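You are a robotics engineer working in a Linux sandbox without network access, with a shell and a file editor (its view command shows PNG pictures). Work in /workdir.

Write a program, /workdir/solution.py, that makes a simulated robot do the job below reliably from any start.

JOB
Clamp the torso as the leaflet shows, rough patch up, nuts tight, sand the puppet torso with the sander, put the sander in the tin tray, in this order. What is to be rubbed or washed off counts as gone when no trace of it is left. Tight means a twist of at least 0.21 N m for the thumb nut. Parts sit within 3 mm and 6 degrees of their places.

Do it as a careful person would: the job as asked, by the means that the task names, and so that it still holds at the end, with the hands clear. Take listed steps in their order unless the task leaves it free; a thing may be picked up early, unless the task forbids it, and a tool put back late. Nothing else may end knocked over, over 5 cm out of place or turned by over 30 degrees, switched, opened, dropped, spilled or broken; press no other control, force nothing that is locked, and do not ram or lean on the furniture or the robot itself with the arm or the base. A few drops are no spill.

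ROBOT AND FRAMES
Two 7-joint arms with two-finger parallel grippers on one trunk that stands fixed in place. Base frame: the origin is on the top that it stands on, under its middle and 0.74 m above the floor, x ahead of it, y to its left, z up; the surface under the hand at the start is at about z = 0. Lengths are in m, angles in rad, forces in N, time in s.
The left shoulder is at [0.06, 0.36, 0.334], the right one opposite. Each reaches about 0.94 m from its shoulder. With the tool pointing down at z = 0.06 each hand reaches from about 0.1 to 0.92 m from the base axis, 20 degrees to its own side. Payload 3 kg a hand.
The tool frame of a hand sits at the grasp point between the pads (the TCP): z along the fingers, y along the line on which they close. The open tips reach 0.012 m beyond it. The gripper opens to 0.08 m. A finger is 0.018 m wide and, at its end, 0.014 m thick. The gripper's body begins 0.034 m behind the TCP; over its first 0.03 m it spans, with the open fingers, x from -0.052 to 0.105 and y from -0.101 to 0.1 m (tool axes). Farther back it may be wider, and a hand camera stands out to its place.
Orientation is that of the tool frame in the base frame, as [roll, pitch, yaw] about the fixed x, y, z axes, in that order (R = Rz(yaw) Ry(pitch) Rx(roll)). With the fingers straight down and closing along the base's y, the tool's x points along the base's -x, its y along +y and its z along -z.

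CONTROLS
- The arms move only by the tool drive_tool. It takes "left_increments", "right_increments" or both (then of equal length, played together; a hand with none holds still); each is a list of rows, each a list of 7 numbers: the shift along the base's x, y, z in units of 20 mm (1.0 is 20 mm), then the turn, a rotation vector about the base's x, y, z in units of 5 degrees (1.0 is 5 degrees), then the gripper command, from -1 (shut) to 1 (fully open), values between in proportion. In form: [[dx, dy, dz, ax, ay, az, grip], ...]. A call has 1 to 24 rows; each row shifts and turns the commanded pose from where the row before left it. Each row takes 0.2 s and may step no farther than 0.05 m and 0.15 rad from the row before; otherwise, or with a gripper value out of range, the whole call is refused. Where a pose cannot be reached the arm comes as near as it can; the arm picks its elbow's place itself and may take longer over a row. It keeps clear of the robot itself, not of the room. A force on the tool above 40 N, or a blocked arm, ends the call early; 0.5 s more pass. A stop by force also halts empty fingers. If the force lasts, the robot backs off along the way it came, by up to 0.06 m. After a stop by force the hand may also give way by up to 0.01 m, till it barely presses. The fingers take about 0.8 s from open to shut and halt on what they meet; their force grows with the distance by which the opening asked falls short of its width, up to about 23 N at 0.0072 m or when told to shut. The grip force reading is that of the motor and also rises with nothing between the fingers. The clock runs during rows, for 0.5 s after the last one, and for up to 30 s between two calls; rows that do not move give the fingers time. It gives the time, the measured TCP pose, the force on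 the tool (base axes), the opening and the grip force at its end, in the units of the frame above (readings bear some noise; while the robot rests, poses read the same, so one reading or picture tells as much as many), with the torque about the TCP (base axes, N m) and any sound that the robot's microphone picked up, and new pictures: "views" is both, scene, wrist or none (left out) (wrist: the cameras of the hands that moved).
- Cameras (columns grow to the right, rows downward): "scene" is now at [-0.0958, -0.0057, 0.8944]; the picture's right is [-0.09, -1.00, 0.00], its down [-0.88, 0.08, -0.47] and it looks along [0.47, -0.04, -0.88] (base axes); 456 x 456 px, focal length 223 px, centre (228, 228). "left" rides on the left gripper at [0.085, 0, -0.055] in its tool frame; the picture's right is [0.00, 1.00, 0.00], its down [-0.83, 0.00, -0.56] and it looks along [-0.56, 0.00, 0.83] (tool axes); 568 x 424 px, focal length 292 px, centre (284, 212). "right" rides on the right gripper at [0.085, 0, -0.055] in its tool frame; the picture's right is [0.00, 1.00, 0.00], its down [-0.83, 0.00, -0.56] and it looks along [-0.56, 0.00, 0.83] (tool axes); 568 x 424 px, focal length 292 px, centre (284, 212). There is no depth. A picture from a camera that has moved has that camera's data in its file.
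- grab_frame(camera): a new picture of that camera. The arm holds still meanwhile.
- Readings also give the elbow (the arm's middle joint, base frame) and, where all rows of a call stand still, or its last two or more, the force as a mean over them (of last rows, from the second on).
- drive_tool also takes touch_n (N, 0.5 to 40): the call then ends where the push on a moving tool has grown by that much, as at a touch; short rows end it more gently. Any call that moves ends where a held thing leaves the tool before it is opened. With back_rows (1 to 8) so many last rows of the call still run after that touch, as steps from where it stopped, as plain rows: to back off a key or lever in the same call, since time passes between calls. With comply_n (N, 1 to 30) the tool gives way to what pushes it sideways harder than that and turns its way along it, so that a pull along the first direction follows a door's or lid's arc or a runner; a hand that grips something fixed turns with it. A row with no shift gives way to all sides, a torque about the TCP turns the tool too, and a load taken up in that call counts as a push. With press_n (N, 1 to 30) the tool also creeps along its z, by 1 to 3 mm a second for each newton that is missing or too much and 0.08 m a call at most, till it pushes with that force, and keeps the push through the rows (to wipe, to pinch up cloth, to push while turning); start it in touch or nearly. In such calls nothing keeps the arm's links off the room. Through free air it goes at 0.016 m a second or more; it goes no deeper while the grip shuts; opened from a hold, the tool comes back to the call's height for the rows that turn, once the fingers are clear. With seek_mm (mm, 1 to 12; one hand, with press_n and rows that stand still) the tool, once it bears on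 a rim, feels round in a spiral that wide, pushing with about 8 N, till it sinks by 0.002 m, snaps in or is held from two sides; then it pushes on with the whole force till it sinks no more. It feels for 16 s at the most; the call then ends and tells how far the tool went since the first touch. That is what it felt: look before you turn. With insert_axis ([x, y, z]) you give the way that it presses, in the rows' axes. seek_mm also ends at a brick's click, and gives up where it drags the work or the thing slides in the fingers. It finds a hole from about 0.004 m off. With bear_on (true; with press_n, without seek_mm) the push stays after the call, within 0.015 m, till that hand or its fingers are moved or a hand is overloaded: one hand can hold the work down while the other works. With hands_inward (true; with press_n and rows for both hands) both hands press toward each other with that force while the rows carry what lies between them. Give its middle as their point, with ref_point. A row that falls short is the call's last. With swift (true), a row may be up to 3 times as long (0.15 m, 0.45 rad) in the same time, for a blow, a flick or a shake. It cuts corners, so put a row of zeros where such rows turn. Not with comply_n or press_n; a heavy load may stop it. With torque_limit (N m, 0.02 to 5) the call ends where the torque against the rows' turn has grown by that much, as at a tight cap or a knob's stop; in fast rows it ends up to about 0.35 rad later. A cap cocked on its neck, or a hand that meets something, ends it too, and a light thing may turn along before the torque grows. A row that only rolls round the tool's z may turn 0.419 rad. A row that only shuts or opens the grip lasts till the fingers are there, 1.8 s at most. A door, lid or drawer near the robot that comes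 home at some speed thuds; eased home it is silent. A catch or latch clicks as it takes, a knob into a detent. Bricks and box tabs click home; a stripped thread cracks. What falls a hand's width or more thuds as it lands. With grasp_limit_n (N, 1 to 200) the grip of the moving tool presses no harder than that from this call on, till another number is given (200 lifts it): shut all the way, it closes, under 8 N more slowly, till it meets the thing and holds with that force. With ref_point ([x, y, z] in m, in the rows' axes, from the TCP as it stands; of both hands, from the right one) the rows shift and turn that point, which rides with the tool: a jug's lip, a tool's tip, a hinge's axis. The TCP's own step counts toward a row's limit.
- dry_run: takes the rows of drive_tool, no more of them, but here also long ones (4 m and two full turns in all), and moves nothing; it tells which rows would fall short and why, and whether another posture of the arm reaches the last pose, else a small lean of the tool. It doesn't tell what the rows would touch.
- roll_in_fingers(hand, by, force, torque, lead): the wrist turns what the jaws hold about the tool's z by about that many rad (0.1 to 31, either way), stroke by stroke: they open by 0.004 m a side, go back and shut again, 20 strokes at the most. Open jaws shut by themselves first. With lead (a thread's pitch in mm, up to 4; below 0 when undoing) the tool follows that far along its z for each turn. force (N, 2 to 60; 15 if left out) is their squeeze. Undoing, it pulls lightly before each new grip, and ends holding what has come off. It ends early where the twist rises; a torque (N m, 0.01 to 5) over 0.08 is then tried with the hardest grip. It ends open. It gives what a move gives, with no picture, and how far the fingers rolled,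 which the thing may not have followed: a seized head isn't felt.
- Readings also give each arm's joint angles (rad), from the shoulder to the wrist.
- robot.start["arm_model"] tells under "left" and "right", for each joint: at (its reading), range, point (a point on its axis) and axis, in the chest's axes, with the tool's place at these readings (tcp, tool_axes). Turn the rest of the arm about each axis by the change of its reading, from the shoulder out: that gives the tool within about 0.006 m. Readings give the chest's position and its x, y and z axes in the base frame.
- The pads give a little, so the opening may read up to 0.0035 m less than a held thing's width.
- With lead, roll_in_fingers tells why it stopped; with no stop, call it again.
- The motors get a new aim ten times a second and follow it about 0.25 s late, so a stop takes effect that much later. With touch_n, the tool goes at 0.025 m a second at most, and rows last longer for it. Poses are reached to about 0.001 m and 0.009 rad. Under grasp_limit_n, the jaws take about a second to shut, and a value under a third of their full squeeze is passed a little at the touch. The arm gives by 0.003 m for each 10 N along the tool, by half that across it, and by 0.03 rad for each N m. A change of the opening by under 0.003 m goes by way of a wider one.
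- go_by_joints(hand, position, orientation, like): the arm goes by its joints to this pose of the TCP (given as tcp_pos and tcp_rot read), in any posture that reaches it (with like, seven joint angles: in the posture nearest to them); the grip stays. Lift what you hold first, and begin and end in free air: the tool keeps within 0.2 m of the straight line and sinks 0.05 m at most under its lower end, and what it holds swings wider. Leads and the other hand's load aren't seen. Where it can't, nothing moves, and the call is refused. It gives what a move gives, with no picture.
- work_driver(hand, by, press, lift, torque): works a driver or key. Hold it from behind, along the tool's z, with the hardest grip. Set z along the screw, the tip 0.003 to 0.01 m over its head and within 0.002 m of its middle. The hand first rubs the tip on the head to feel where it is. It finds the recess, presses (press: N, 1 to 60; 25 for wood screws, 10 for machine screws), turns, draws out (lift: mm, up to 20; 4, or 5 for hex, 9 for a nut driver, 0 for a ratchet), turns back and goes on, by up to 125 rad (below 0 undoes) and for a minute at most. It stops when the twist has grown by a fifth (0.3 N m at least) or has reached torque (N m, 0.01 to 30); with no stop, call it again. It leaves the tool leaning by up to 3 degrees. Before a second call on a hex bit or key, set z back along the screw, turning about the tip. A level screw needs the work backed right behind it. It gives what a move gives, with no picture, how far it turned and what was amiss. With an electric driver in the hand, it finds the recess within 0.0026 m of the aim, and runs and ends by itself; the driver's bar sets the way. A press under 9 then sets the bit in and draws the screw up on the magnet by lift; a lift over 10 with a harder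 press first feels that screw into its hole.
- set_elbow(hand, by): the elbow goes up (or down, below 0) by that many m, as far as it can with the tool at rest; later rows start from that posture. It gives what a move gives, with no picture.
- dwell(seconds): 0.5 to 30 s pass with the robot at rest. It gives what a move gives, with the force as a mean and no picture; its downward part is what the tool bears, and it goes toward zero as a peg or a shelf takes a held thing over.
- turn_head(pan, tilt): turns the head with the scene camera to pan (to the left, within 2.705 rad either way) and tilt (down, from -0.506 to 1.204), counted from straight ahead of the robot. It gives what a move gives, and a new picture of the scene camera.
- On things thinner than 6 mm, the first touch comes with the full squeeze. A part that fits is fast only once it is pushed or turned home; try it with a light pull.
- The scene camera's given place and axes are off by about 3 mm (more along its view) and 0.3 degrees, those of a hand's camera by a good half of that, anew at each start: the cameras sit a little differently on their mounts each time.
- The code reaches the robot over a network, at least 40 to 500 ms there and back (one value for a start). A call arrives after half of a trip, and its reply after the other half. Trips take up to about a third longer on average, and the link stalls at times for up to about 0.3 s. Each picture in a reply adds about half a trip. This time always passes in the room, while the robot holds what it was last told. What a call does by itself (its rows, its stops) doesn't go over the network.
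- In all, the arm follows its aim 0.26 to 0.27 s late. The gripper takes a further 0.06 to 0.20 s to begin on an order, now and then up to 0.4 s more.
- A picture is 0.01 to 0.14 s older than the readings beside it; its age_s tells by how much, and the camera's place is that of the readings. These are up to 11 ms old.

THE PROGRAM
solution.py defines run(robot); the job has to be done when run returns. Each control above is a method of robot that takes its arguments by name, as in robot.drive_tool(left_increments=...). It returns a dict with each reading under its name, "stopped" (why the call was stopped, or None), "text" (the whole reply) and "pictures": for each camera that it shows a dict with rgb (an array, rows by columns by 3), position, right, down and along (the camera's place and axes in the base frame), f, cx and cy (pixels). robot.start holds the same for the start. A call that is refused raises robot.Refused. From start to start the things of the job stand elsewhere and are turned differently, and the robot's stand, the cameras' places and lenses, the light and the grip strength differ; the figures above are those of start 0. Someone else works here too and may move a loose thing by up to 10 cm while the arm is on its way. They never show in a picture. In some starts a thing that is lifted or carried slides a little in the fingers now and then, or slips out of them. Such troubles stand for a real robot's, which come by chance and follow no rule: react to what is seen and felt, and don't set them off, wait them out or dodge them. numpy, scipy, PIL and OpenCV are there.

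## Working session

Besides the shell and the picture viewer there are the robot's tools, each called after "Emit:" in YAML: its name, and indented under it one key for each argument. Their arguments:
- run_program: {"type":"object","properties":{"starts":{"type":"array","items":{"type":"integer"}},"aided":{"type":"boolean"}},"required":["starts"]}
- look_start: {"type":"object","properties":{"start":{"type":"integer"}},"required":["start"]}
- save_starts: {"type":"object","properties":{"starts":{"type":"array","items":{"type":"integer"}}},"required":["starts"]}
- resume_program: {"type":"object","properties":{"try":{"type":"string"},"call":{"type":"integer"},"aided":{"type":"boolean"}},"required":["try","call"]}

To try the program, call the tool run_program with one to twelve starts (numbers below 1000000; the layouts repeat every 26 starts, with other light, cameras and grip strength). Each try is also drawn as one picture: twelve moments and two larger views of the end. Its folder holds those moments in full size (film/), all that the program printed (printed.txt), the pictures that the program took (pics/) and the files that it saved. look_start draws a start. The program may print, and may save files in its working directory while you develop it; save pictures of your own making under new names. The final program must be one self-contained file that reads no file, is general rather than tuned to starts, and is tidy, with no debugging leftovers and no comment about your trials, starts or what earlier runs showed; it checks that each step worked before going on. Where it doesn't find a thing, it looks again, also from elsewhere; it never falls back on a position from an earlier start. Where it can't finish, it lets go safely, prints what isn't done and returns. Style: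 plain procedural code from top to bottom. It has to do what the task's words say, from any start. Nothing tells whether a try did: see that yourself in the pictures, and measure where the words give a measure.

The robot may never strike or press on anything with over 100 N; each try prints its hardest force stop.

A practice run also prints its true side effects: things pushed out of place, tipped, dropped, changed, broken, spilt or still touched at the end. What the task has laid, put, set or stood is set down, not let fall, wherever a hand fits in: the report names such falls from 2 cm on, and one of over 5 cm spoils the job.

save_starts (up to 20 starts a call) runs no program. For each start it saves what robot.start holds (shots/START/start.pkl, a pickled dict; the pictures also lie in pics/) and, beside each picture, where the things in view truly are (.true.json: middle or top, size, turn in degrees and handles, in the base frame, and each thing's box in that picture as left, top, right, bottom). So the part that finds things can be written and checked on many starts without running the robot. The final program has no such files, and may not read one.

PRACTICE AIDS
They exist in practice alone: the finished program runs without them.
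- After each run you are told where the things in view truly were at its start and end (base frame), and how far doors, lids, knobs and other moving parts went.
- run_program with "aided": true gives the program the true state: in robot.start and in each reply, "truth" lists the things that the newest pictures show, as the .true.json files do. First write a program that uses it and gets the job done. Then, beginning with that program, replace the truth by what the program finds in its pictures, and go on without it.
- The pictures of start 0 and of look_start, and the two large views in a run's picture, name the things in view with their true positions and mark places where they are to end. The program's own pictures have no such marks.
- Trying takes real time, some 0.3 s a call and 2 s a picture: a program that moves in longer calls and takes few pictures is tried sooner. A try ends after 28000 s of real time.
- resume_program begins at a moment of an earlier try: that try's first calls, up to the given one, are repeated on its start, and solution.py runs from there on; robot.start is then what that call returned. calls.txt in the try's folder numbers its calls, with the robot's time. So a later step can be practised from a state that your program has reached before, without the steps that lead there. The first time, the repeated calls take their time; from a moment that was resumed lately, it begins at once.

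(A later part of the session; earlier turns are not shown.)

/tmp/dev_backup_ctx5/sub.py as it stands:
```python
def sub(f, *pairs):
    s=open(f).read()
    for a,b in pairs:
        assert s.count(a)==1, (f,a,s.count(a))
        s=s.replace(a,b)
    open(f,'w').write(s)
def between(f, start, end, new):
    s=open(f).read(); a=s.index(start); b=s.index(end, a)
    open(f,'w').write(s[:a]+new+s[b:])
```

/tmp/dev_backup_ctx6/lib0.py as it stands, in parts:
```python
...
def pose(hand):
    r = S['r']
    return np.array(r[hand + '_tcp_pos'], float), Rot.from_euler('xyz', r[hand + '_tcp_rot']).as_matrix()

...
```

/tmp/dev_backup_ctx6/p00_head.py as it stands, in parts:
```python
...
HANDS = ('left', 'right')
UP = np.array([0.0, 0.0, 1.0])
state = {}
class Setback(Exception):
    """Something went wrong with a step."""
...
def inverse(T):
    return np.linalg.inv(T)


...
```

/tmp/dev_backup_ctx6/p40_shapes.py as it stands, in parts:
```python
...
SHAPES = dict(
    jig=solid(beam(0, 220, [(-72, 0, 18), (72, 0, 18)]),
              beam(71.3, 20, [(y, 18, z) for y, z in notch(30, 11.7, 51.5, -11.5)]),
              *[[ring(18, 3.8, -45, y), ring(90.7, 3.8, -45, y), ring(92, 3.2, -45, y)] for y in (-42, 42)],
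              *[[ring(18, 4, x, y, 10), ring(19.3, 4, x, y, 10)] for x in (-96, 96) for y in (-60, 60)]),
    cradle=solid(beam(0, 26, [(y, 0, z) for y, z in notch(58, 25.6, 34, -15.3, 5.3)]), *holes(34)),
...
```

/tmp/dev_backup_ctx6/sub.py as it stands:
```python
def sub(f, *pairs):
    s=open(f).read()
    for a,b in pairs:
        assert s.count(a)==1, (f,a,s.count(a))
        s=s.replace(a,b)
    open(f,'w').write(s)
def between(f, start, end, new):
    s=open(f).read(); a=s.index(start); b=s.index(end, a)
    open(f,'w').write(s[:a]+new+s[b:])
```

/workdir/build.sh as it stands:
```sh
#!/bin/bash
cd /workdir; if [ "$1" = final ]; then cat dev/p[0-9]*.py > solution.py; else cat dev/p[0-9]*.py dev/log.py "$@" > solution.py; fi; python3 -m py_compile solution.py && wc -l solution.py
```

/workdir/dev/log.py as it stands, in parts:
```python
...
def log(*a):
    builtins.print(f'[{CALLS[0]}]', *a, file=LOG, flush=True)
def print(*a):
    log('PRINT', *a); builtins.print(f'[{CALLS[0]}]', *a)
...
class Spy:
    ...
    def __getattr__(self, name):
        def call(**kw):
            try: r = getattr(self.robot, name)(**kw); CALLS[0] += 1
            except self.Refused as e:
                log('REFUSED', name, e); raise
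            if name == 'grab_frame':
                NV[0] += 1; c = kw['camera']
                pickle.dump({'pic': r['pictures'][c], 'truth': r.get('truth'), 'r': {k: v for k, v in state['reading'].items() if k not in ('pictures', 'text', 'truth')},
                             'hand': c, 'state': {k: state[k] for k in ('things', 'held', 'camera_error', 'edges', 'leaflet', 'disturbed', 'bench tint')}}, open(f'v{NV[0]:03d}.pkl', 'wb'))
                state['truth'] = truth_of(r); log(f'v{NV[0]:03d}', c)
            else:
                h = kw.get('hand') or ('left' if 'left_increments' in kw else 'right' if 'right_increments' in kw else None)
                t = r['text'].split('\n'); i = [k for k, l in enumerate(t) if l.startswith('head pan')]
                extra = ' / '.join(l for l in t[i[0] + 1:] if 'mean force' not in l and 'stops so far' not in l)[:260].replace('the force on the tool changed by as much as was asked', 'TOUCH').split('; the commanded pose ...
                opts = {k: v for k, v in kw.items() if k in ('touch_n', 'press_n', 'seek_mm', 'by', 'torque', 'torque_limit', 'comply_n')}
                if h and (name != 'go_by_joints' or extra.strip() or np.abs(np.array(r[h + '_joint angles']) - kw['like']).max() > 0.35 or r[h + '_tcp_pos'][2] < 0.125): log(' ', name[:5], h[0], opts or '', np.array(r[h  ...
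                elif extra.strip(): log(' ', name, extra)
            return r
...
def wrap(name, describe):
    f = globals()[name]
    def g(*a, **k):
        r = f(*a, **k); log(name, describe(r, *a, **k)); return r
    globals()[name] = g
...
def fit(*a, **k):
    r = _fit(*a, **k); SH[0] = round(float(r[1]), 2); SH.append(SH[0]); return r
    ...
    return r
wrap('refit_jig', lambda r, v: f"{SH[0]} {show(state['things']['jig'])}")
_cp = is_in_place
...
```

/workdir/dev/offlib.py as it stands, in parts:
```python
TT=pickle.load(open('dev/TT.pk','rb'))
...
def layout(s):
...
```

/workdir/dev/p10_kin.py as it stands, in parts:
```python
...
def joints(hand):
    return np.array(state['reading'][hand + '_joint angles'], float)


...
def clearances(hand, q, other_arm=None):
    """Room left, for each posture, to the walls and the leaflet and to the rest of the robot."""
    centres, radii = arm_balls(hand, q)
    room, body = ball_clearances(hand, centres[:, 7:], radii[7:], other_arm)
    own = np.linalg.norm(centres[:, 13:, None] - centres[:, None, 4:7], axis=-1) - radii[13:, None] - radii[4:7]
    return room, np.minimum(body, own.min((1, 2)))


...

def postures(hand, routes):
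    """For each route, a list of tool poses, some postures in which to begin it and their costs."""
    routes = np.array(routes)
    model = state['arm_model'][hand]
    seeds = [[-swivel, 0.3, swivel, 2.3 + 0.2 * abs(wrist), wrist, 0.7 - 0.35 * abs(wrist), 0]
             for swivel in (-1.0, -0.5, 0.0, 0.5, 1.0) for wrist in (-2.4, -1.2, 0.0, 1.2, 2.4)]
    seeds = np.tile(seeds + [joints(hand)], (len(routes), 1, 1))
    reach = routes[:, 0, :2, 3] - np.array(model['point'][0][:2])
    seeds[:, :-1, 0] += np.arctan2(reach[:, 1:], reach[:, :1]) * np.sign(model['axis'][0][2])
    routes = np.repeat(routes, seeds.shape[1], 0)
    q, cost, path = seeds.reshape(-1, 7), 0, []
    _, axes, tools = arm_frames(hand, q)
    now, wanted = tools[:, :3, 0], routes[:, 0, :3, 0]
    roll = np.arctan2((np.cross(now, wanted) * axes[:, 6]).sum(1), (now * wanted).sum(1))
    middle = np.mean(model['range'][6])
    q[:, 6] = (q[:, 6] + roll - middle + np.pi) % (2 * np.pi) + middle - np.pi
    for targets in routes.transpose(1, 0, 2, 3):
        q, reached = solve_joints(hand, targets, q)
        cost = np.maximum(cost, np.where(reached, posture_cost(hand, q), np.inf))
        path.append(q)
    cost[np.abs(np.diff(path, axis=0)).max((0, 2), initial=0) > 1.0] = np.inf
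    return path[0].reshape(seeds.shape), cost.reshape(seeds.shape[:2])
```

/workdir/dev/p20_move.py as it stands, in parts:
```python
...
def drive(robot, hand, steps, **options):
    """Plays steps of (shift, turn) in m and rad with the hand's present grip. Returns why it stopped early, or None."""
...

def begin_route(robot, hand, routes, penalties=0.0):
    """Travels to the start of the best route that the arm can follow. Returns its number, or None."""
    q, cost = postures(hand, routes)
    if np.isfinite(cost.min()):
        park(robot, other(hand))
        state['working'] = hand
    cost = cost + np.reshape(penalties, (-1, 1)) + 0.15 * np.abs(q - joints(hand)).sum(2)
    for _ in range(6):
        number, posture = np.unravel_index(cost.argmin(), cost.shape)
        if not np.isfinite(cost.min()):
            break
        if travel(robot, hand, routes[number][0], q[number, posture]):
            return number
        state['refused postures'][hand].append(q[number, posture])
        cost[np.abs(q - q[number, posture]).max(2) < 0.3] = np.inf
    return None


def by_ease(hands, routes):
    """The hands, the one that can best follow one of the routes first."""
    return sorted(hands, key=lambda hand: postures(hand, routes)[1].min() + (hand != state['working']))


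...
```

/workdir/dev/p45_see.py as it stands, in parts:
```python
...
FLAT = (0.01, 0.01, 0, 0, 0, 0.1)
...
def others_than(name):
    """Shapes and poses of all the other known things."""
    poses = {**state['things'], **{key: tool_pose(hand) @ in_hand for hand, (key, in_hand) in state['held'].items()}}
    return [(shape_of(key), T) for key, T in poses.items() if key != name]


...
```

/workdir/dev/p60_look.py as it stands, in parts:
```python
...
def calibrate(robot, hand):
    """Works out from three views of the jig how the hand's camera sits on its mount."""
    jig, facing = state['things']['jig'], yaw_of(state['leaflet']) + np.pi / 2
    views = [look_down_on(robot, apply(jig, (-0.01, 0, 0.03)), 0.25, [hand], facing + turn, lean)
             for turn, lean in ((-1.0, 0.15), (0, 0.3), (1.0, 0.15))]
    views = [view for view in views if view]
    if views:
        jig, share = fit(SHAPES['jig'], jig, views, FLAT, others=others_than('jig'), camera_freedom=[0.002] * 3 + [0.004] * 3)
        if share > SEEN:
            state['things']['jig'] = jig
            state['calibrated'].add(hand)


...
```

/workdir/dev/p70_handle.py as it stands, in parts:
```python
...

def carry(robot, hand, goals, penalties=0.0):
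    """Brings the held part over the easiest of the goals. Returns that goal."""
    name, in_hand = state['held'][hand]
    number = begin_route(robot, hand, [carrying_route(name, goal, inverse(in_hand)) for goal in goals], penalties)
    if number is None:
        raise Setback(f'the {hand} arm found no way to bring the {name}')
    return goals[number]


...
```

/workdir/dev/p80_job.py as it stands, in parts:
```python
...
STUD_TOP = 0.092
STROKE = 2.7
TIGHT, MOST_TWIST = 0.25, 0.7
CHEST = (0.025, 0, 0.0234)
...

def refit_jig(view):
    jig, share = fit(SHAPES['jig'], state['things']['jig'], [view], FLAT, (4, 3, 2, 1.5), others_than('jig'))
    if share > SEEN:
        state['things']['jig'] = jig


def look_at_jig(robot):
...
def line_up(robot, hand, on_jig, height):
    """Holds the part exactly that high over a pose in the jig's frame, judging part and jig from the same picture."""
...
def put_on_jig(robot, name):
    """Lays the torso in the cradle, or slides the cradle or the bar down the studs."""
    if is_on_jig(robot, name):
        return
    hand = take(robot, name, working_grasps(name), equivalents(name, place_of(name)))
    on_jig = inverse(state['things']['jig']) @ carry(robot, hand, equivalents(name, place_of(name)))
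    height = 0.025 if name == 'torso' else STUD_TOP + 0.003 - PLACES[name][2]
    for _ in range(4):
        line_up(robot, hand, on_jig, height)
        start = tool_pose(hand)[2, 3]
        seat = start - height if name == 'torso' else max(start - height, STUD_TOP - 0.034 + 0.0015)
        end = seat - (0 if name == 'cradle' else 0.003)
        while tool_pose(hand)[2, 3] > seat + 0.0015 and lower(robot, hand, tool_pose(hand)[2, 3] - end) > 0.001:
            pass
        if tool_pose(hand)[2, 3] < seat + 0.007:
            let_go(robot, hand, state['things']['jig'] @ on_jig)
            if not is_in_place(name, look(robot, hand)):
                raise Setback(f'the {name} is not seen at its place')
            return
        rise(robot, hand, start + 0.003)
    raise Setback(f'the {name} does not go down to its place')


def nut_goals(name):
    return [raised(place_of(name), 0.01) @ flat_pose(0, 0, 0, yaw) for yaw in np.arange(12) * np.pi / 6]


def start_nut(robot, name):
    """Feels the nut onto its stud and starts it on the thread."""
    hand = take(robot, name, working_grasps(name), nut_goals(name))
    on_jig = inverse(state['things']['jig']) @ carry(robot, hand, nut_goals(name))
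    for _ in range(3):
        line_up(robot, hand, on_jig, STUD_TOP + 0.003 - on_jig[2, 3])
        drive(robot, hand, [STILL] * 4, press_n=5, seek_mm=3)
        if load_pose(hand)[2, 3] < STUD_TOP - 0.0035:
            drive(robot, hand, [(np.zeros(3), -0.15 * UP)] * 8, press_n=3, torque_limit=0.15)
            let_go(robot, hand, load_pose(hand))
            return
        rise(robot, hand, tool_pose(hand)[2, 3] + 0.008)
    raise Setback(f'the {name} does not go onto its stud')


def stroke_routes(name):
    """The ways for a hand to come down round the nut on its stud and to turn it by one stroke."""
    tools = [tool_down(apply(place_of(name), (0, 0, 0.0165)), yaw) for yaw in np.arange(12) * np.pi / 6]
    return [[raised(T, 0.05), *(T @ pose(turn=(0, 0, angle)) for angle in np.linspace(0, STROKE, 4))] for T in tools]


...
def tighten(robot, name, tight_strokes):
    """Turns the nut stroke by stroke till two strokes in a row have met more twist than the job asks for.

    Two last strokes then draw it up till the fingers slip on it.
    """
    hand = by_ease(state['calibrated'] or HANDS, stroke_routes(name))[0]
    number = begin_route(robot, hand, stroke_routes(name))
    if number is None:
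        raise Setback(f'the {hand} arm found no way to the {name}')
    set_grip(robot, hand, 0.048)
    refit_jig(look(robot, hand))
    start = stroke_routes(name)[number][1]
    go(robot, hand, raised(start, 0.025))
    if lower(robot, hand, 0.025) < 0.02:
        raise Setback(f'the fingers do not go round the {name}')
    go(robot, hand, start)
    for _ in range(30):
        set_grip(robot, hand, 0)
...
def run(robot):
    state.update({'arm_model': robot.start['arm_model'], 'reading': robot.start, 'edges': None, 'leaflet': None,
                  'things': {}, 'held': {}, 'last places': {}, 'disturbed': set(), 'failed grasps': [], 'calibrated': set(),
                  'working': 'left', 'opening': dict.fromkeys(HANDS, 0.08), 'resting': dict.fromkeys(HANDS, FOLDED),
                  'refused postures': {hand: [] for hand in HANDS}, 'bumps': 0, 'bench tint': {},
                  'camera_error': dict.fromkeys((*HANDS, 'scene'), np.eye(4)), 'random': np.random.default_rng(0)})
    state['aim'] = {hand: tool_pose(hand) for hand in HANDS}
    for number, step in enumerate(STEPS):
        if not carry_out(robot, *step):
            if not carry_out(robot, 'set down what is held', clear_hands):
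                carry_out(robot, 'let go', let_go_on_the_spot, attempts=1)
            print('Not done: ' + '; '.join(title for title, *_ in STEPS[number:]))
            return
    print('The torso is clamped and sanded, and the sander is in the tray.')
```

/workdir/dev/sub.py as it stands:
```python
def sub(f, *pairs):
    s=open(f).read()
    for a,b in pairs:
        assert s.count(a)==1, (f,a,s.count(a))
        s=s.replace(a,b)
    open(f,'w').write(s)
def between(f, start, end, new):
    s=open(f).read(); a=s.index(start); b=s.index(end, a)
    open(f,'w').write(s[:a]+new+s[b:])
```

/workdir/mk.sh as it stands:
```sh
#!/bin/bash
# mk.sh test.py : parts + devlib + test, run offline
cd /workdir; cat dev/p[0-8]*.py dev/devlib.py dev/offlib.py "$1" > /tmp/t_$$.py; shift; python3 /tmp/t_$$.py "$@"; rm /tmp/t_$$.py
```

```bash
cd /workdir; awk -F'[][]' '$2>=428 && $2<=462' runs/059_start108/log.txt | cut -c1-230; echo; awk -F'[][]' '$2>=225 && $2<=275' runs/059_start49/log.txt | cut -c1-200; grep REFUSED runs/059_start{46,50}/log.txt | cut -c1-300
```

```text
[428]   drive r {'torque_limit': 0.25} [293.6 -30.3  93.6] F [-1.9 -2.7  3.4] gap 30.8 tq 0.05 grip 42.1 [173.0, -91.0] stopped in row 2 (right hand): the torque grew by the amount asked 
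[429]   drive r  [293.6 -30.3  93.6] F [ 0.8 -0.3  0.2] gap 48.0  
[430]   drive r  [293.7 -30.3  93.6] F [ 0.4 -1.  -1.3] gap 48.0  
[431]   drive r  [293.7 -30.4  93.5] F [-0.5 -0.2  0.2] gap 30.8  
[432]   drive r {'torque_limit': 0.7} [293.8 -30.4  93.4] F [-0.6 -0.6  0. ] gap 30.7 tq -0.19 grip 41.9 [151.0, -91.0] stopped in row 3 (right hand): the torque grew by the amount asked 
[433]   drive r  [293.8 -30.4  93.4] F [-0.7  0.1  0.6] gap 47.3  
[434]   drive r  [293.5 -30.2  93.4] F [1.1 0.5 1.1] gap 47.3  
[435]   drive r  [293.6 -30.4  93.2] F [-0.1 -0.2  0.2] gap 30.5  
[436]   drive r {'torque_limit': 0.7} [293.9 -30.5  93. ] F [0.8 1.4 0.2] gap 30.6 tq 0.5 grip 42.4 [149.0, -91.0]  
[437]   drive r  [293.9 -30.4  93. ] F [ 0.3  0.1 -0.9] gap 48.0  
[438]   drive r  [293.4 -29.6 139.4] F [-1.   0.7  0.2] gap 48.0  
[440] v059 right
[440] refit_jig 0.33 [288.4 -90.2   0. ] r[  0.    0.  -53.6]
[440] PRINT Setback in "screw the second nut on": the second nut is not seen at its place
[441]   drive r  [293.4 -29.7 145.3] F [ 0.7  0.1 -0.4] gap 48.0  
[445] v060 right
[445] refit_jig 0.85 [285.5 -92.    0. ] r[  0.    0.  -54.2]
[445] check second nut False 0.85 0.83 [-45.8  43.5  73.3] r[ 0.   0.  -6.6] err [-0.   0.6 -4.1] yaw -61/149.0 tilt 0/0
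[448]   drive r  [293.4 -30.8 145. ] F [-0.6  0.1  0.7] gap 48.0  
[450] v061 right
[450] refit_jig 0.62 [285.9 -92.1   0. ] r[  0.   0. -54.]
[451]   go_by r  [293.4 -31.1 119.8] F [-0.3 -0.3 -0.7] gap 48.0  
[452]   drive r {'touch_n': 4} [293.6 -31.1  94.7] F [-0.4 -0.4 -0.5] gap 48.0  
[453]   go_by r  [293.6 -31.2  94.7] F [ 0.3  0.5 -0.6] gap 48.0  
[454]   drive r  [294.  -30.9  94.9] F [2.1 2.1 0.2] gap 30.8  
[455]   drive r {'torque_limit': 0.25} [294.  -30.8  95.4] F [ 1.5  2.6 -0.1] gap 30.4 tq -0.2 grip 41.9 [150.0, -91.0] stopped in row 2 (right hand): the torque grew by the amount asked 
[456]   drive r  [294.  -30.8  95.3] F [-0.3 -0.1  0. ] gap 48.5  
[457]   drive r  [293.9 -30.8  95.3] F [-0.1  0.5  0.2] gap 48.5  
[458]   drive r  [293.9 -30.7  95.3] F [-0.5  0.3  2.2] gap 30.3  
[459]   drive r {'torque_limit': 0.25} [293.9 -30.7  95.3] F [-0.6 -2.   3.4] gap 30.3 tq -0.14 grip 41.8 [150.0, -91.0] stopped in row 2 (right hand): the torque grew by the amount asked 
[460]   drive r  [293.9 -30.7  95.3] F [ 0.6 -1.  -0.9] gap 48.5  
[461]   drive r  [293.9 -30.7  95.3] F [ 0.9 -0.2 -0.2] gap 48.5  
[462]   drive r  [293.9 -30.7  95.3] F [ 0.9  1.  -0.1] gap 30.3  

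[226]   go_by l  [290.1 -34.  123.7] F [-0.3  0.4 -0.1] gap 25.3  
[228] v047 left
[228] load bar True 2 1.0 moved [ 0.2  0.1 -0.3] r[-0.  -0.1 -0. ] err [-1.5 -1.7 -0.9] yaw 126/-54.0 tilt 0/0
[228] refit_jig 0.78 [286.1 -92.3   0. ] r[  0.    0.  -54.2]
[229]   drive l {'touch_n': 4} [290.2 -33.9 119.2] F [ 0.4 -0.5  0.7] gap 25.3 stopped in row 4 (left hand): TOUCH 
[230]   drive l {'touch_n': 4} [289.8 -33.9 119. ] F [-0.6 -0.7  0.5] gap 25.3 stopped in row 2 (left hand): TOUCH 
[231]   drive l  [289.5 -33.7 126.2] F [ 0.7 -0.3 -1.2] gap 25.3  
[233] v048 left
[233] load bar True 2 1.0 moved [-0.2 -0.2  0. ] r[ 0. -0. -0.] err [-1.5 -1.3 -1.1] yaw 126/-54.0 tilt 0/0
[233] refit_jig 0.79 [286. -92.   0.] r[  0.    0.  -54.2]
[235]   go_by l  [290.3 -33.5 123. ] F [-0.2  0.4 -0.1] gap 25.3  
[237] v049 left
[237] load bar True 2 1.0 moved [-0.1  0.4  0.1] r[-0.1 -0.  -0. ] err [-1.5 -1.7 -1. ] yaw 126/-54.0 tilt 0/0
[237] refit_jig 0.79 [286.  -92.3   0. ] r[  0.    0.  -54.2]
[239]   go_by l  [289.5 -34.  122.9] F [-0.3  0.5 -0.2] gap 25.3  
[241] v050 left
[241] load bar True 2 1.0 moved [ 0.1 -0.1 -0.1] r[0.2 0.2 0. ] err [-0.9 -0.8 -1.2] yaw 126/-54.0 tilt 0/0
[241] refit_jig 0.76 [286.  -92.3   0. ] r[  0.    0.  -54.2]
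[242]   drive l {'touch_n': 4} [289.6 -34.8 118.7] F [-0.7 -1.2  0.2] gap 25.3 stopped in row 4 (left hand): TOUCH 
[243]   drive l {'touch_n': 4} [289.8 -34.4 118.8] F [-1.  -0.7  0.9] gap 25.3 stopped in row 2 (left hand): TOUCH 
[244]   drive l  [289.4 -34.1 126.2] F [-0.1  0.1 -1.3] gap 25.3  
[246] v051 left
[246] load bar True 2 1.0 moved [ 0.1  0.2 -0.1] r[-0.2 -0.3 -0.1] err [-1.1 -1.2 -1.8] yaw 126/-54.0 tilt 0/0
[246] refit_jig 0.84 [286.1 -92.3   0. ] r[  0.    0.  -54.2]
[248]   go_by l  [289.9 -34.2 123. ] F [ 1.  -1.3  0.4] gap 25.3  
[250] v052 left
[250] load bar True 2 1.0 moved [-0.3 -0.5  0.6] r[0.  0.1 0. ] err [-1.1 -1.1 -1.5] yaw 126/-54.0 tilt 0/0
[250] refit_jig 0.8 [285.9 -92.    0. ] r[  0.    0.  -54.2]
[252]   go_by l  [289.9 -33.9 123.7] F [ 0.5  0.3 -0.2] gap 25.3  
[254] v053 left
[254] load bar True 2 1.0 moved [-0.2  0.1 -0.3] r[ 0.   0.1 -0. ] err [-1.9 -1.6 -1.7] yaw 126/-54.0 tilt 0/0
[254] refit_jig 0.77 [285.8 -92.2   0. ] r[  0.    0.  -54.2]
[256]   go_by l  [290.1 -33.7 123.6] F [-0.4 -0.8  0. ] gap 25.3  
[258] v054 left
[258] load bar True 2 1.0 moved [ 0.1 -0.1  0.1] r[-0.  -0.1 -0. ] err [-1.9 -1.6 -1.9] yaw 126/-54.0 tilt 0/0
[258] refit_jig 0.78 [285.7 -92.3   0. ] r[  0.    0.  -54.2]
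[259]   drive l {'touch_n': 4} [290.1 -33.8 119.2] F [ 0.2 -0.2  0.1] gap 25.3 stopped in row 4 (left hand): TOUCH 
[260]   drive l {'touch_n': 4} [289.8 -33.3 119.2] F [-0.5  0.3  1. ] gap 25.3 stopped in row 2 (left hand): TOUCH 
[261]   drive l  [289.9 -32.9 126.2] F [-0.6  0.4  0.2] gap 25.3  
[261] PRINT Setback in "put the bar over the torso": the bar does not go down to its place
[262]   drive l  [290.6 -31.8 145.7] F [0.  0.  0.2] gap 25.3  
[262] best_grasp bar n=4 cost 0.2 right
[262] best_grasp bar n=4 cost 0.2 right
[262] best_grasp bar n=4 cost 2.0 left
[262] best_grasp bar n=4 cost 0.2 right
[262] best_grasp bar n=4 cost 1.8 right
[262] best_grasp bar n=4 cost 0.2 right
[262] best_grasp bar n=4 cost 2.3 left
[262] best_grasp bar n=4 cost 0.2 right
[266] v055 left
[266] load bar True 2 1.0 moved [ 0.1 -0.4 -0.4] r[ 0.1 -0.3 -0. ] err [-0.9 -1.7 -1.1] yaw 171/-9.0 tilt 0/0
[267]   go_by l  [ 466.1 -202.2   53.1] F [-0.2 -0.3 -1.6] gap 25.3  
[268]   drive l {'touch_n': 3} [ 466.1 -203.    27.2] F [-0.1 -0.8  1. ] gap 25.3 stopped in row 11 (left hand): TOUCH 
[269]   drive l  [ 466.8 -202.5   27.2] F [-0.2 -0.6 -0.3] gap 39.2  
[270]   drive l  [ 465.3 -203.7  139.3] F [ 0.2 -0.1  0. ] gap 39.2  
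[270] best_grasp bar n=4 cost 0.3 right
runs/059_start46/log.txt:[526] REFUSED go_by_joints it found no way there; nothing moved
runs/059_start50/log.txt:[408] REFUSED go_by_joints it found no way there; nothing moved
```

```bash
cd /workdir; cat dev/ov.py; grep -n "refit_jig\|calibrate\|=====" runs/059_start108/log.txt | cut -c1-150 | sed -n 1,60p; ./mk.sh dev/ov.py 2 1 runs/059_start108/v058.pkl runs/059_start108/v059.pkl runs/059_start108/v060.pkl runs/059_start108/v061.pkl
```

```text
import sys
ims=[]
for f in sys.argv[3:]:
    d=pickle.load(open(f,'rb')); v=load(f); state.update(d['state'])
    im=np.ascontiguousarray(v['rgb'][::-1,::-1]); z=float(sys.argv[2]); im=cv2.resize(im,None,fx=z,fy=z,interpolation=cv2.INTER_CUBIC)
    items={n:(shape_of(n),T) for n,T in state['things'].items() if n.split()[-1] in SHAPES}
    for h,(n,H) in state['held'].items(): items[n]=(shape_of(n),tool_pose(h)@H)
    for n,(shape,T) in items.items():
        e,a=outline(shape,T,v,[o for k,o in items.items() if k!=n],spacing=6)
        for p in (np.array(v['rgb'].shape[1::-1])-0.5-project(v,apply(T,edge_points(shape,e,a))))*z-0.5: cv2.circle(im,tuple(int(round(x*8)) for x in p),6,(0,255,255),-1,cv2.LINE_AA,3)
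    cv2.putText(im,f.split('/')[-1][:-4],(4,14),0,0.45,(255,0,0),1); ims.append(im)
sheet(ims,int(sys.argv[1]))
1:[0] ===== find the things t 0.0 cpu 0
19:[18] ===== put the cradle on the studs t 25.6 cpu 16
25:[33] calibrate left 0.87 jig [286.7 -90.8   0. ] r[  0.    0.  -53.9] cam [ 0.4 -0.7 -0.8] r[-0.   0.3  0.1]
39:[51] refit_jig 0.93 [286.8 -90.2   0. ] r[  0.   0. -54.]
42:[54] refit_jig 0.91 [286.7 -90.2   0. ] r[  0.   0. -54.]
47:[59] refit_jig 0.88 [286.8 -90.    0. ] r[  0.   0. -54.]
49:[59] ===== lay the torso in the cradle t 100.2 cpu 21
55:[74] calibrate right 0.77 jig [285.3 -92.    0. ] r[  0.    0.  -54.2] cam [ 1.3  0.9 -0.5] r[-0.2  0.2  0.1]
95:[116] refit_jig 0.83 [285.  -91.8   0. ] r[  0.    0.  -54.2]
99:[119] refit_jig 0.79 [285.1 -91.7   0. ] r[  0.    0.  -54.2]
104:[123] refit_jig 0.77 [284.9 -91.9   0. ] r[  0.    0.  -54.2]
109:[128] refit_jig 0.86 [285.2 -91.8   0. ] r[  0.    0.  -54.1]
112:[128] ===== put the bar over the torso t 220.6 cpu 48
186:[185] refit_jig 0.85 [284.9 -92.1   0. ] r[  0.    0.  -54.2]
190:[188] refit_jig 0.83 [284.8 -92.2   0. ] r[  0.   0. -54.]
194:[192] refit_jig 0.83 [285.2 -92.5   0. ] r[  0.   0. -54.]
199:[197] refit_jig 0.82 [285.4 -92.3   0. ] r[  0.    0.  -54.1]
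201:[197] ===== screw the first nut on t 348.9 cpu 82
243:[239] refit_jig 0.83 [285.5 -91.8   0. ] r[  0.    0.  -54.1]
247:[242] refit_jig 0.92 [285.3 -91.9   0. ] r[  0.   0. -54.]
254:[256] refit_jig 0.91 [286.6 -90.3   0. ] r[  0.    0.  -53.9]
327:[329] refit_jig 0.77 [287.2 -90.4   0. ] r[  0.    0.  -53.8]
329:[329] ===== screw the second nut on t 610.5 cpu 106
344:[352] refit_jig 0.63 [288.2 -90.2   0. ] r[  0.    0.  -53.6]
348:[355] refit_jig 0.61 [288.4 -90.2   0. ] r[  0.    0.  -53.6]
353:[359] refit_jig 0.52 [288.4 -90.2   0. ] r[  0.    0.  -53.6]
360:[367] refit_jig 0.55 [288.4 -90.2   0. ] r[  0.    0.  -53.6]
433:[440] refit_jig 0.33 [288.4 -90.2   0. ] r[  0.    0.  -53.6]
437:[445] refit_jig 0.85 [285.5 -92.    0. ] r[  0.    0.  -54.2]
441:[450] refit_jig 0.62 [285.9 -92.1   0. ] r[  0.   0. -54.]
462:[471] refit_jig 0.88 [285.1 -91.9   0. ] r[  0.    0.  -54.1]
464:[471] ===== retighten the first nut t 867.3 cpu 116
467:[481] refit_jig 0.94 [286.5 -90.4   0. ] r[  0.    0.  -53.9]
480:[494] refit_jig 0.78 [287.5 -90.8   0. ] r[  0.    0.  -53.6]
482:[494] ===== check the torso in the clamp t 910.9 cpu 119
484:[498] refit_jig 0.9 [286.5 -90.8   0. ] r[  0.   0. -54.]
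486:[498] ===== sand the rough patch t 916.8 cpu 120
568:[581] ===== put the sander in the tray t 1056.3 cpu 136
578:[591] ===== check the torso again t 1070.2 cpu 137
580:[595] refit_jig 0.81 [285.4 -92.    0. ] r[  0.    0.  -54.2]
582:[595] ===== take the hands clear t 1076.0 cpu 138
```

View /workdir/v/a.png

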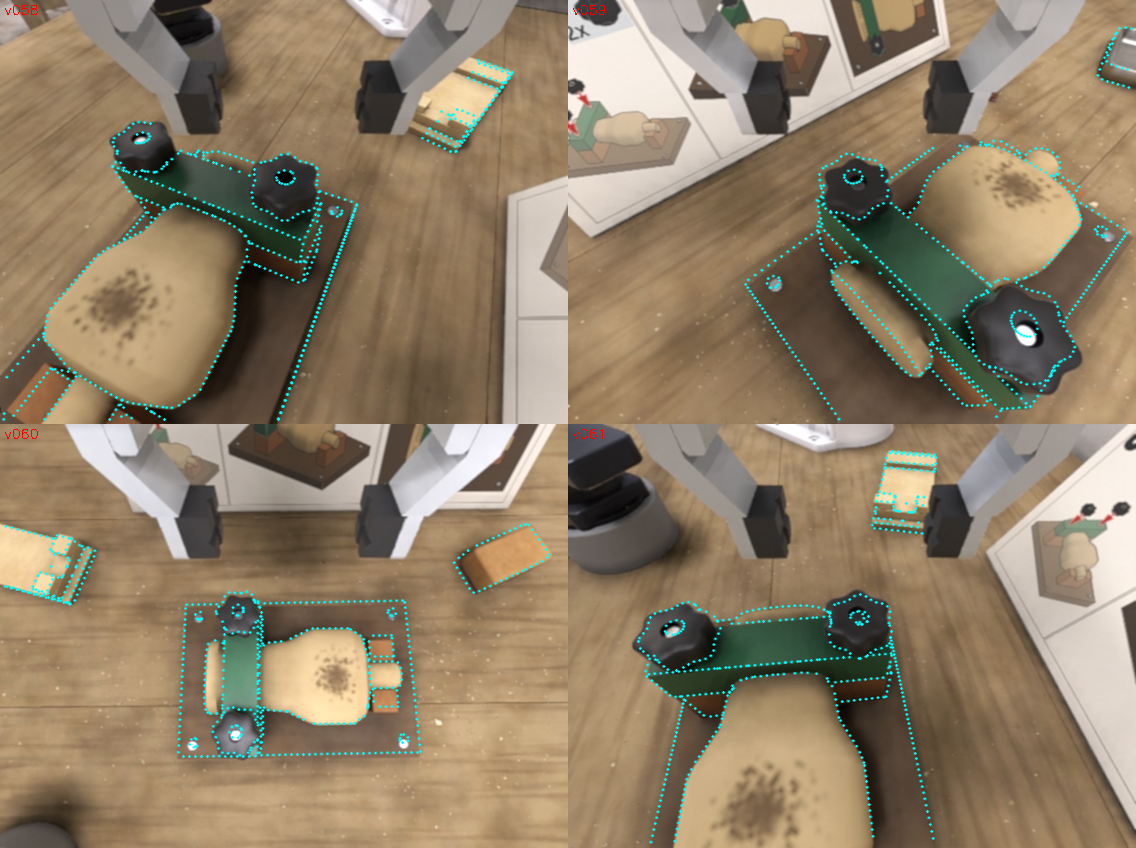

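```bash
cd /workdir; cp -r dev /tmp/dev_backup_ctx7; cat > /tmp/e5.py <<'EOF'
exec(open('dev/sub.py').read())
sub('dev/p10_kin.py',
 ('''def postures(hand, routes):
    """For each route, a list of tool poses, some postures in which to begin it and their costs."""
''','''def postures(hand, routes, spin=0.0):
    """For each route, a list of tool poses, some postures in which to begin it and their costs.

    The last joint alone must be able to roll the tool by spin; if it can't, the robot swings its elbow round instead.
    """
'''),
 ('''    cost[np.abs(np.diff(path, axis=0)).max((0, 2), initial=0) > 1.0] = np.inf
''','''    cost[np.abs(np.diff(path, axis=0)).max((0, 2), initial=0) > 1.0] = np.inf
    spun = path[0][:, 6] + spin * np.dot(model['axis'][6], model['tool_axes'][2])
    cost[np.abs(spun - middle) > np.ptp(model['range'][6]) / 2] = np.inf
'''))
sub('dev/p20_move.py',
 ('def begin_route(robot, hand, routes, penalties=0.0):','def begin_route(robot, hand, routes, penalties=0.0, spin=0.0):'),
 ('    q, cost = postures(hand, routes)\n    if np.isfinite','    q, cost = postures(hand, routes, spin)\n    if np.isfinite'))
sub('dev/p60_look.py',
 ("""            state['things']['jig'] = jig
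            state['calibrated'].add(hand)
""","""            state['things']['jig'] = state['calibrated'][hand] = jig
"""))
sub('dev/p70_handle.py',
 ('def carry(robot, hand, goals, penalties=0.0):','def carry(robot, hand, goals, penalties=0.0, spin=0.0):'),
 ('inverse(in_hand)) for goal in goals], penalties)','inverse(in_hand)) for goal in goals], penalties, spin)'))
sub('dev/p80_job.py',
 ('STROKE = 2.7\n','FIRST_TURN, STROKE, SPARE_TURN = 1.2, 2.7, 0.25\n'),
 ('''def refit_jig(view):
    jig, share = fit(SHAPES['jig'], state['things']['jig'], [view], FLAT, (4, 3, 2, 1.5), others_than('jig'))
''','''def refit_jig(view):
    """Each hand sees the jig at a slightly different place; takes it as this view shows it."""
    last = state['things']['jig']
    jig, share = max((fit(SHAPES['jig'], start, [view], FLAT, (4, 3, 2, 1.5), others_than('jig'))
                      for start in (last, state['calibrated'].get(view['camera'], last))), key=lambda result: result[1])
'''),
 ('''    for _ in range(4):
        line_up(robot, hand, on_jig, height)
''','''    for aside in (0, 0.0014, -0.0014, 0):
        line_up(robot, hand, pose((0, aside, 0)) @ on_jig, height)
'''),
 ("carry(robot, hand, nut_goals(name))","carry(robot, hand, nut_goals(name), spin=FIRST_TURN + SPARE_TURN)"),
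 ("drive(robot, hand, [(np.zeros(3), -0.15 * UP)] * 8, press_n=3","drive(robot, hand, [(np.zeros(3), -FIRST_TURN / 8 * UP)] * 8, press_n=3"),
 ('''    hand = by_ease(state['calibrated'] or HANDS, stroke_routes(name))[0]
    number = begin_route(robot, hand, stroke_routes(name))
    if number is None:
        raise Setback(f'the {hand} arm found no way to the {name}')
''','''    for hand in by_ease(state['calibrated'] or HANDS, stroke_routes(name)):
        number = begin_route(robot, hand, stroke_routes(name), spin=STROKE + SPARE_TURN)
        if number is not None:
            break
    else:
        raise Setback(f'no arm found a way to the {name}')
'''),
 ("'failed grasps': [], 'calibrated': set(),","'failed grasps': [], 'calibrated': {},"))
sub('dev/log.py',("""wrap('refit_jig', lambda r, v: f"{SH[0]} ""","""wrap('refit_jig', lambda r, v: f"{SH[-2:]} """))
EOF
python3 /tmp/e5.py; grep -n "calibrated" dev/p*.py | cut -c1-160
cat > dev/t62.py <<'EOF'
for s in (0,2,8,11,12,21):
    layout(s); m=state['arm_model']
    C=[t for t in TT[s] if t['name']=='leaflet'][0]
    state['things']['jig']=state['leaflet']@pose((-0.02,-0.19,0))
    for h in HANDS:
        for n in ('first nut','second nut'):
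            a=postures(h,stroke_routes(n))[1].min(1); q,b=postures(h,stroke_routes(n),STROKE+SPARE_TURN)
            i,j=np.unravel_index(b.argmin(),b.shape)
            print(s,h,n,np.dot(m[h]['axis'][6],m[h]['tool_axes'][2]).round(3),m[h]['range'][6],round(a.min(),2),np.isfinite(a).sum(),round(b.min(),2),np.isfinite(b.min(1)).sum(),q[i,j,6].round(2))
print(state['things']['jig'][:3,3])
EOF
./mk.sh dev/t62.py
```

```text
dev/p60_look.py:82:            state['things']['jig'] = state['calibrated'][hand] = jig
dev/p70_handle.py:145:            if needed not in state['calibrated']:
dev/p80_job.py:23:                      for start in (last, state['calibrated'].get(view['camera'], last))), key=lambda result: result[1])
dev/p80_job.py:29:    view = look_down_on(robot, apply(state['things']['jig'], (-0.01, 0, 0.05)), 0.25, state['calibrated'] or HANDS)
dev/p80_job.py:136:    for hand in by_ease(state['calibrated'] or HANDS, stroke_routes(name)):
dev/p80_job.py:296:                  'things': {}, 'held': {}, 'last places': {}, 'disturbed': set(), 'failed grasps': [], 'calibrated': {},
0 left first nut -1.0 [-3.64774, 2.07694] 0.07 8 0.07 6 0.98
0 left second nut -1.0 [-3.64774, 2.07694] 0.17 8 0.17 7 0.28
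0 right first nut 1.0 [-3.64774, 2.07694] 0.04 9 0.04 7 -2.72
0 right second nut 1.0 [-3.64774, 2.07694] 0.1 8 0.1 7 -2.33
2 left first nut -1.0 [-3.64774, 2.07694] 0.12 8 0.12 7 -0.42
2 left second nut -1.0 [-3.64774, 2.07694] 0.1 8 0.1 6 1.01
2 right first nut 1.0 [-3.64774, 2.07694] 2.08 9 2.08 8 -2.56
2 right second nut 1.0 [-3.64774, 2.07694] 0.02 9 0.02 8 -3.28
8 left first nut -1.0 [-3.64774, 2.07694] 0.34 8 0.34 7 1.55
8 left second nut -1.0 [-3.64774, 2.07694] 0.53 7 0.53 7 1.41
8 right first nut 1.0 [-3.64774, 2.07694] 1.85 9 1.85 8 -1.26
8 right second nut 1.0 [-3.64774, 2.07694] 0.07 8 0.07 6 -2.62
11 left first nut -1.0 [-3.64774, 2.07694] 0.02 9 0.02 7 1.43
11 left second nut -1.0 [-3.64774, 2.07694] 0.09 8 0.09 7 0.74
11 right first nut 1.0 [-3.64774, 2.07694] 0.13 9 0.13 7 -3.1
11 right second nut 1.0 [-3.64774, 2.07694] 0.2 8 0.2 7 -3.24
12 left first nut -1.0 [-3.64774, 2.07694] 0.12 8 0.12 7 -0.42
12 left second nut -1.0 [-3.64774, 2.07694] 0.1 8 0.1 6 1.01
12 right first nut 1.0 [-3.64774, 2.07694] 2.07 9 2.07 8 -2.56
12 right second nut 1.0 [-3.64774, 2.07694] 0.02 9 0.02 8 -3.28
21 left first nut -1.0 [-3.64774, 2.07694] 0.07 9 0.07 7 0.98
21 left second nut -1.0 [-3.64774, 2.07694] 0.16 8 0.16 7 -0.25
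21 right first nut 1.0 [-3.64774, 2.07694] 0.04 9 0.04 7 -2.71
21 right second nut 1.0 [-3.64774, 2.07694] 0.11 8 0.11 7 -2.82
[ 0.3411 -0.0642  0.    ]
```

```bash
cd /workdir; cat > /tmp/e6.py <<'EOF'
exec(open('dev/sub.py').read())
sub('dev/log.py',
 ("""                opts = {k""","""                if h and state.get('leaflet') is not None:
                    q = np.array(r[h + '_joint angles']); room = clearances(h, q)[0][0]; dq = np.abs(q - joints(h))[:6].max()
                    if room < 0.025: log('NEAR', h, name, round(room * 1000))
                    if name == 'drive_tool' and dq > 0.45: log('SWING', h, (q - joints(h)) * 10, q * 10, round(room * 1000))
                opts = {k"""))
EOF
python3 /tmp/e6.py; cat > summ.sh <<'EOF'
#!/bin/bash
# summ.sh NNN : setbacks and key lines of a batch
for d in runs/$1_start*; do echo "== $d $(tail -1 $d/calls.txt | cut -d' ' -f1-3) refused $(grep -c REFUSED $d/log.txt) $(grep -o 'grip [0-9.]*' $d/log.txt | head -1) near $(grep NEAR $d/log.txt | awk '{print $NF}' | sort -n | head -1) swings $(grep -c SWING $d/log.txt)"; grep "PRINT\|thud\|crack\|passed its limit\|blocked" $d/log.txt | grep -v "clamped and sanded" | cut -c1-${2:-170} | head -${3:-12}; done
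EOF
./build.sh
```

```text
1855 solution.py
```

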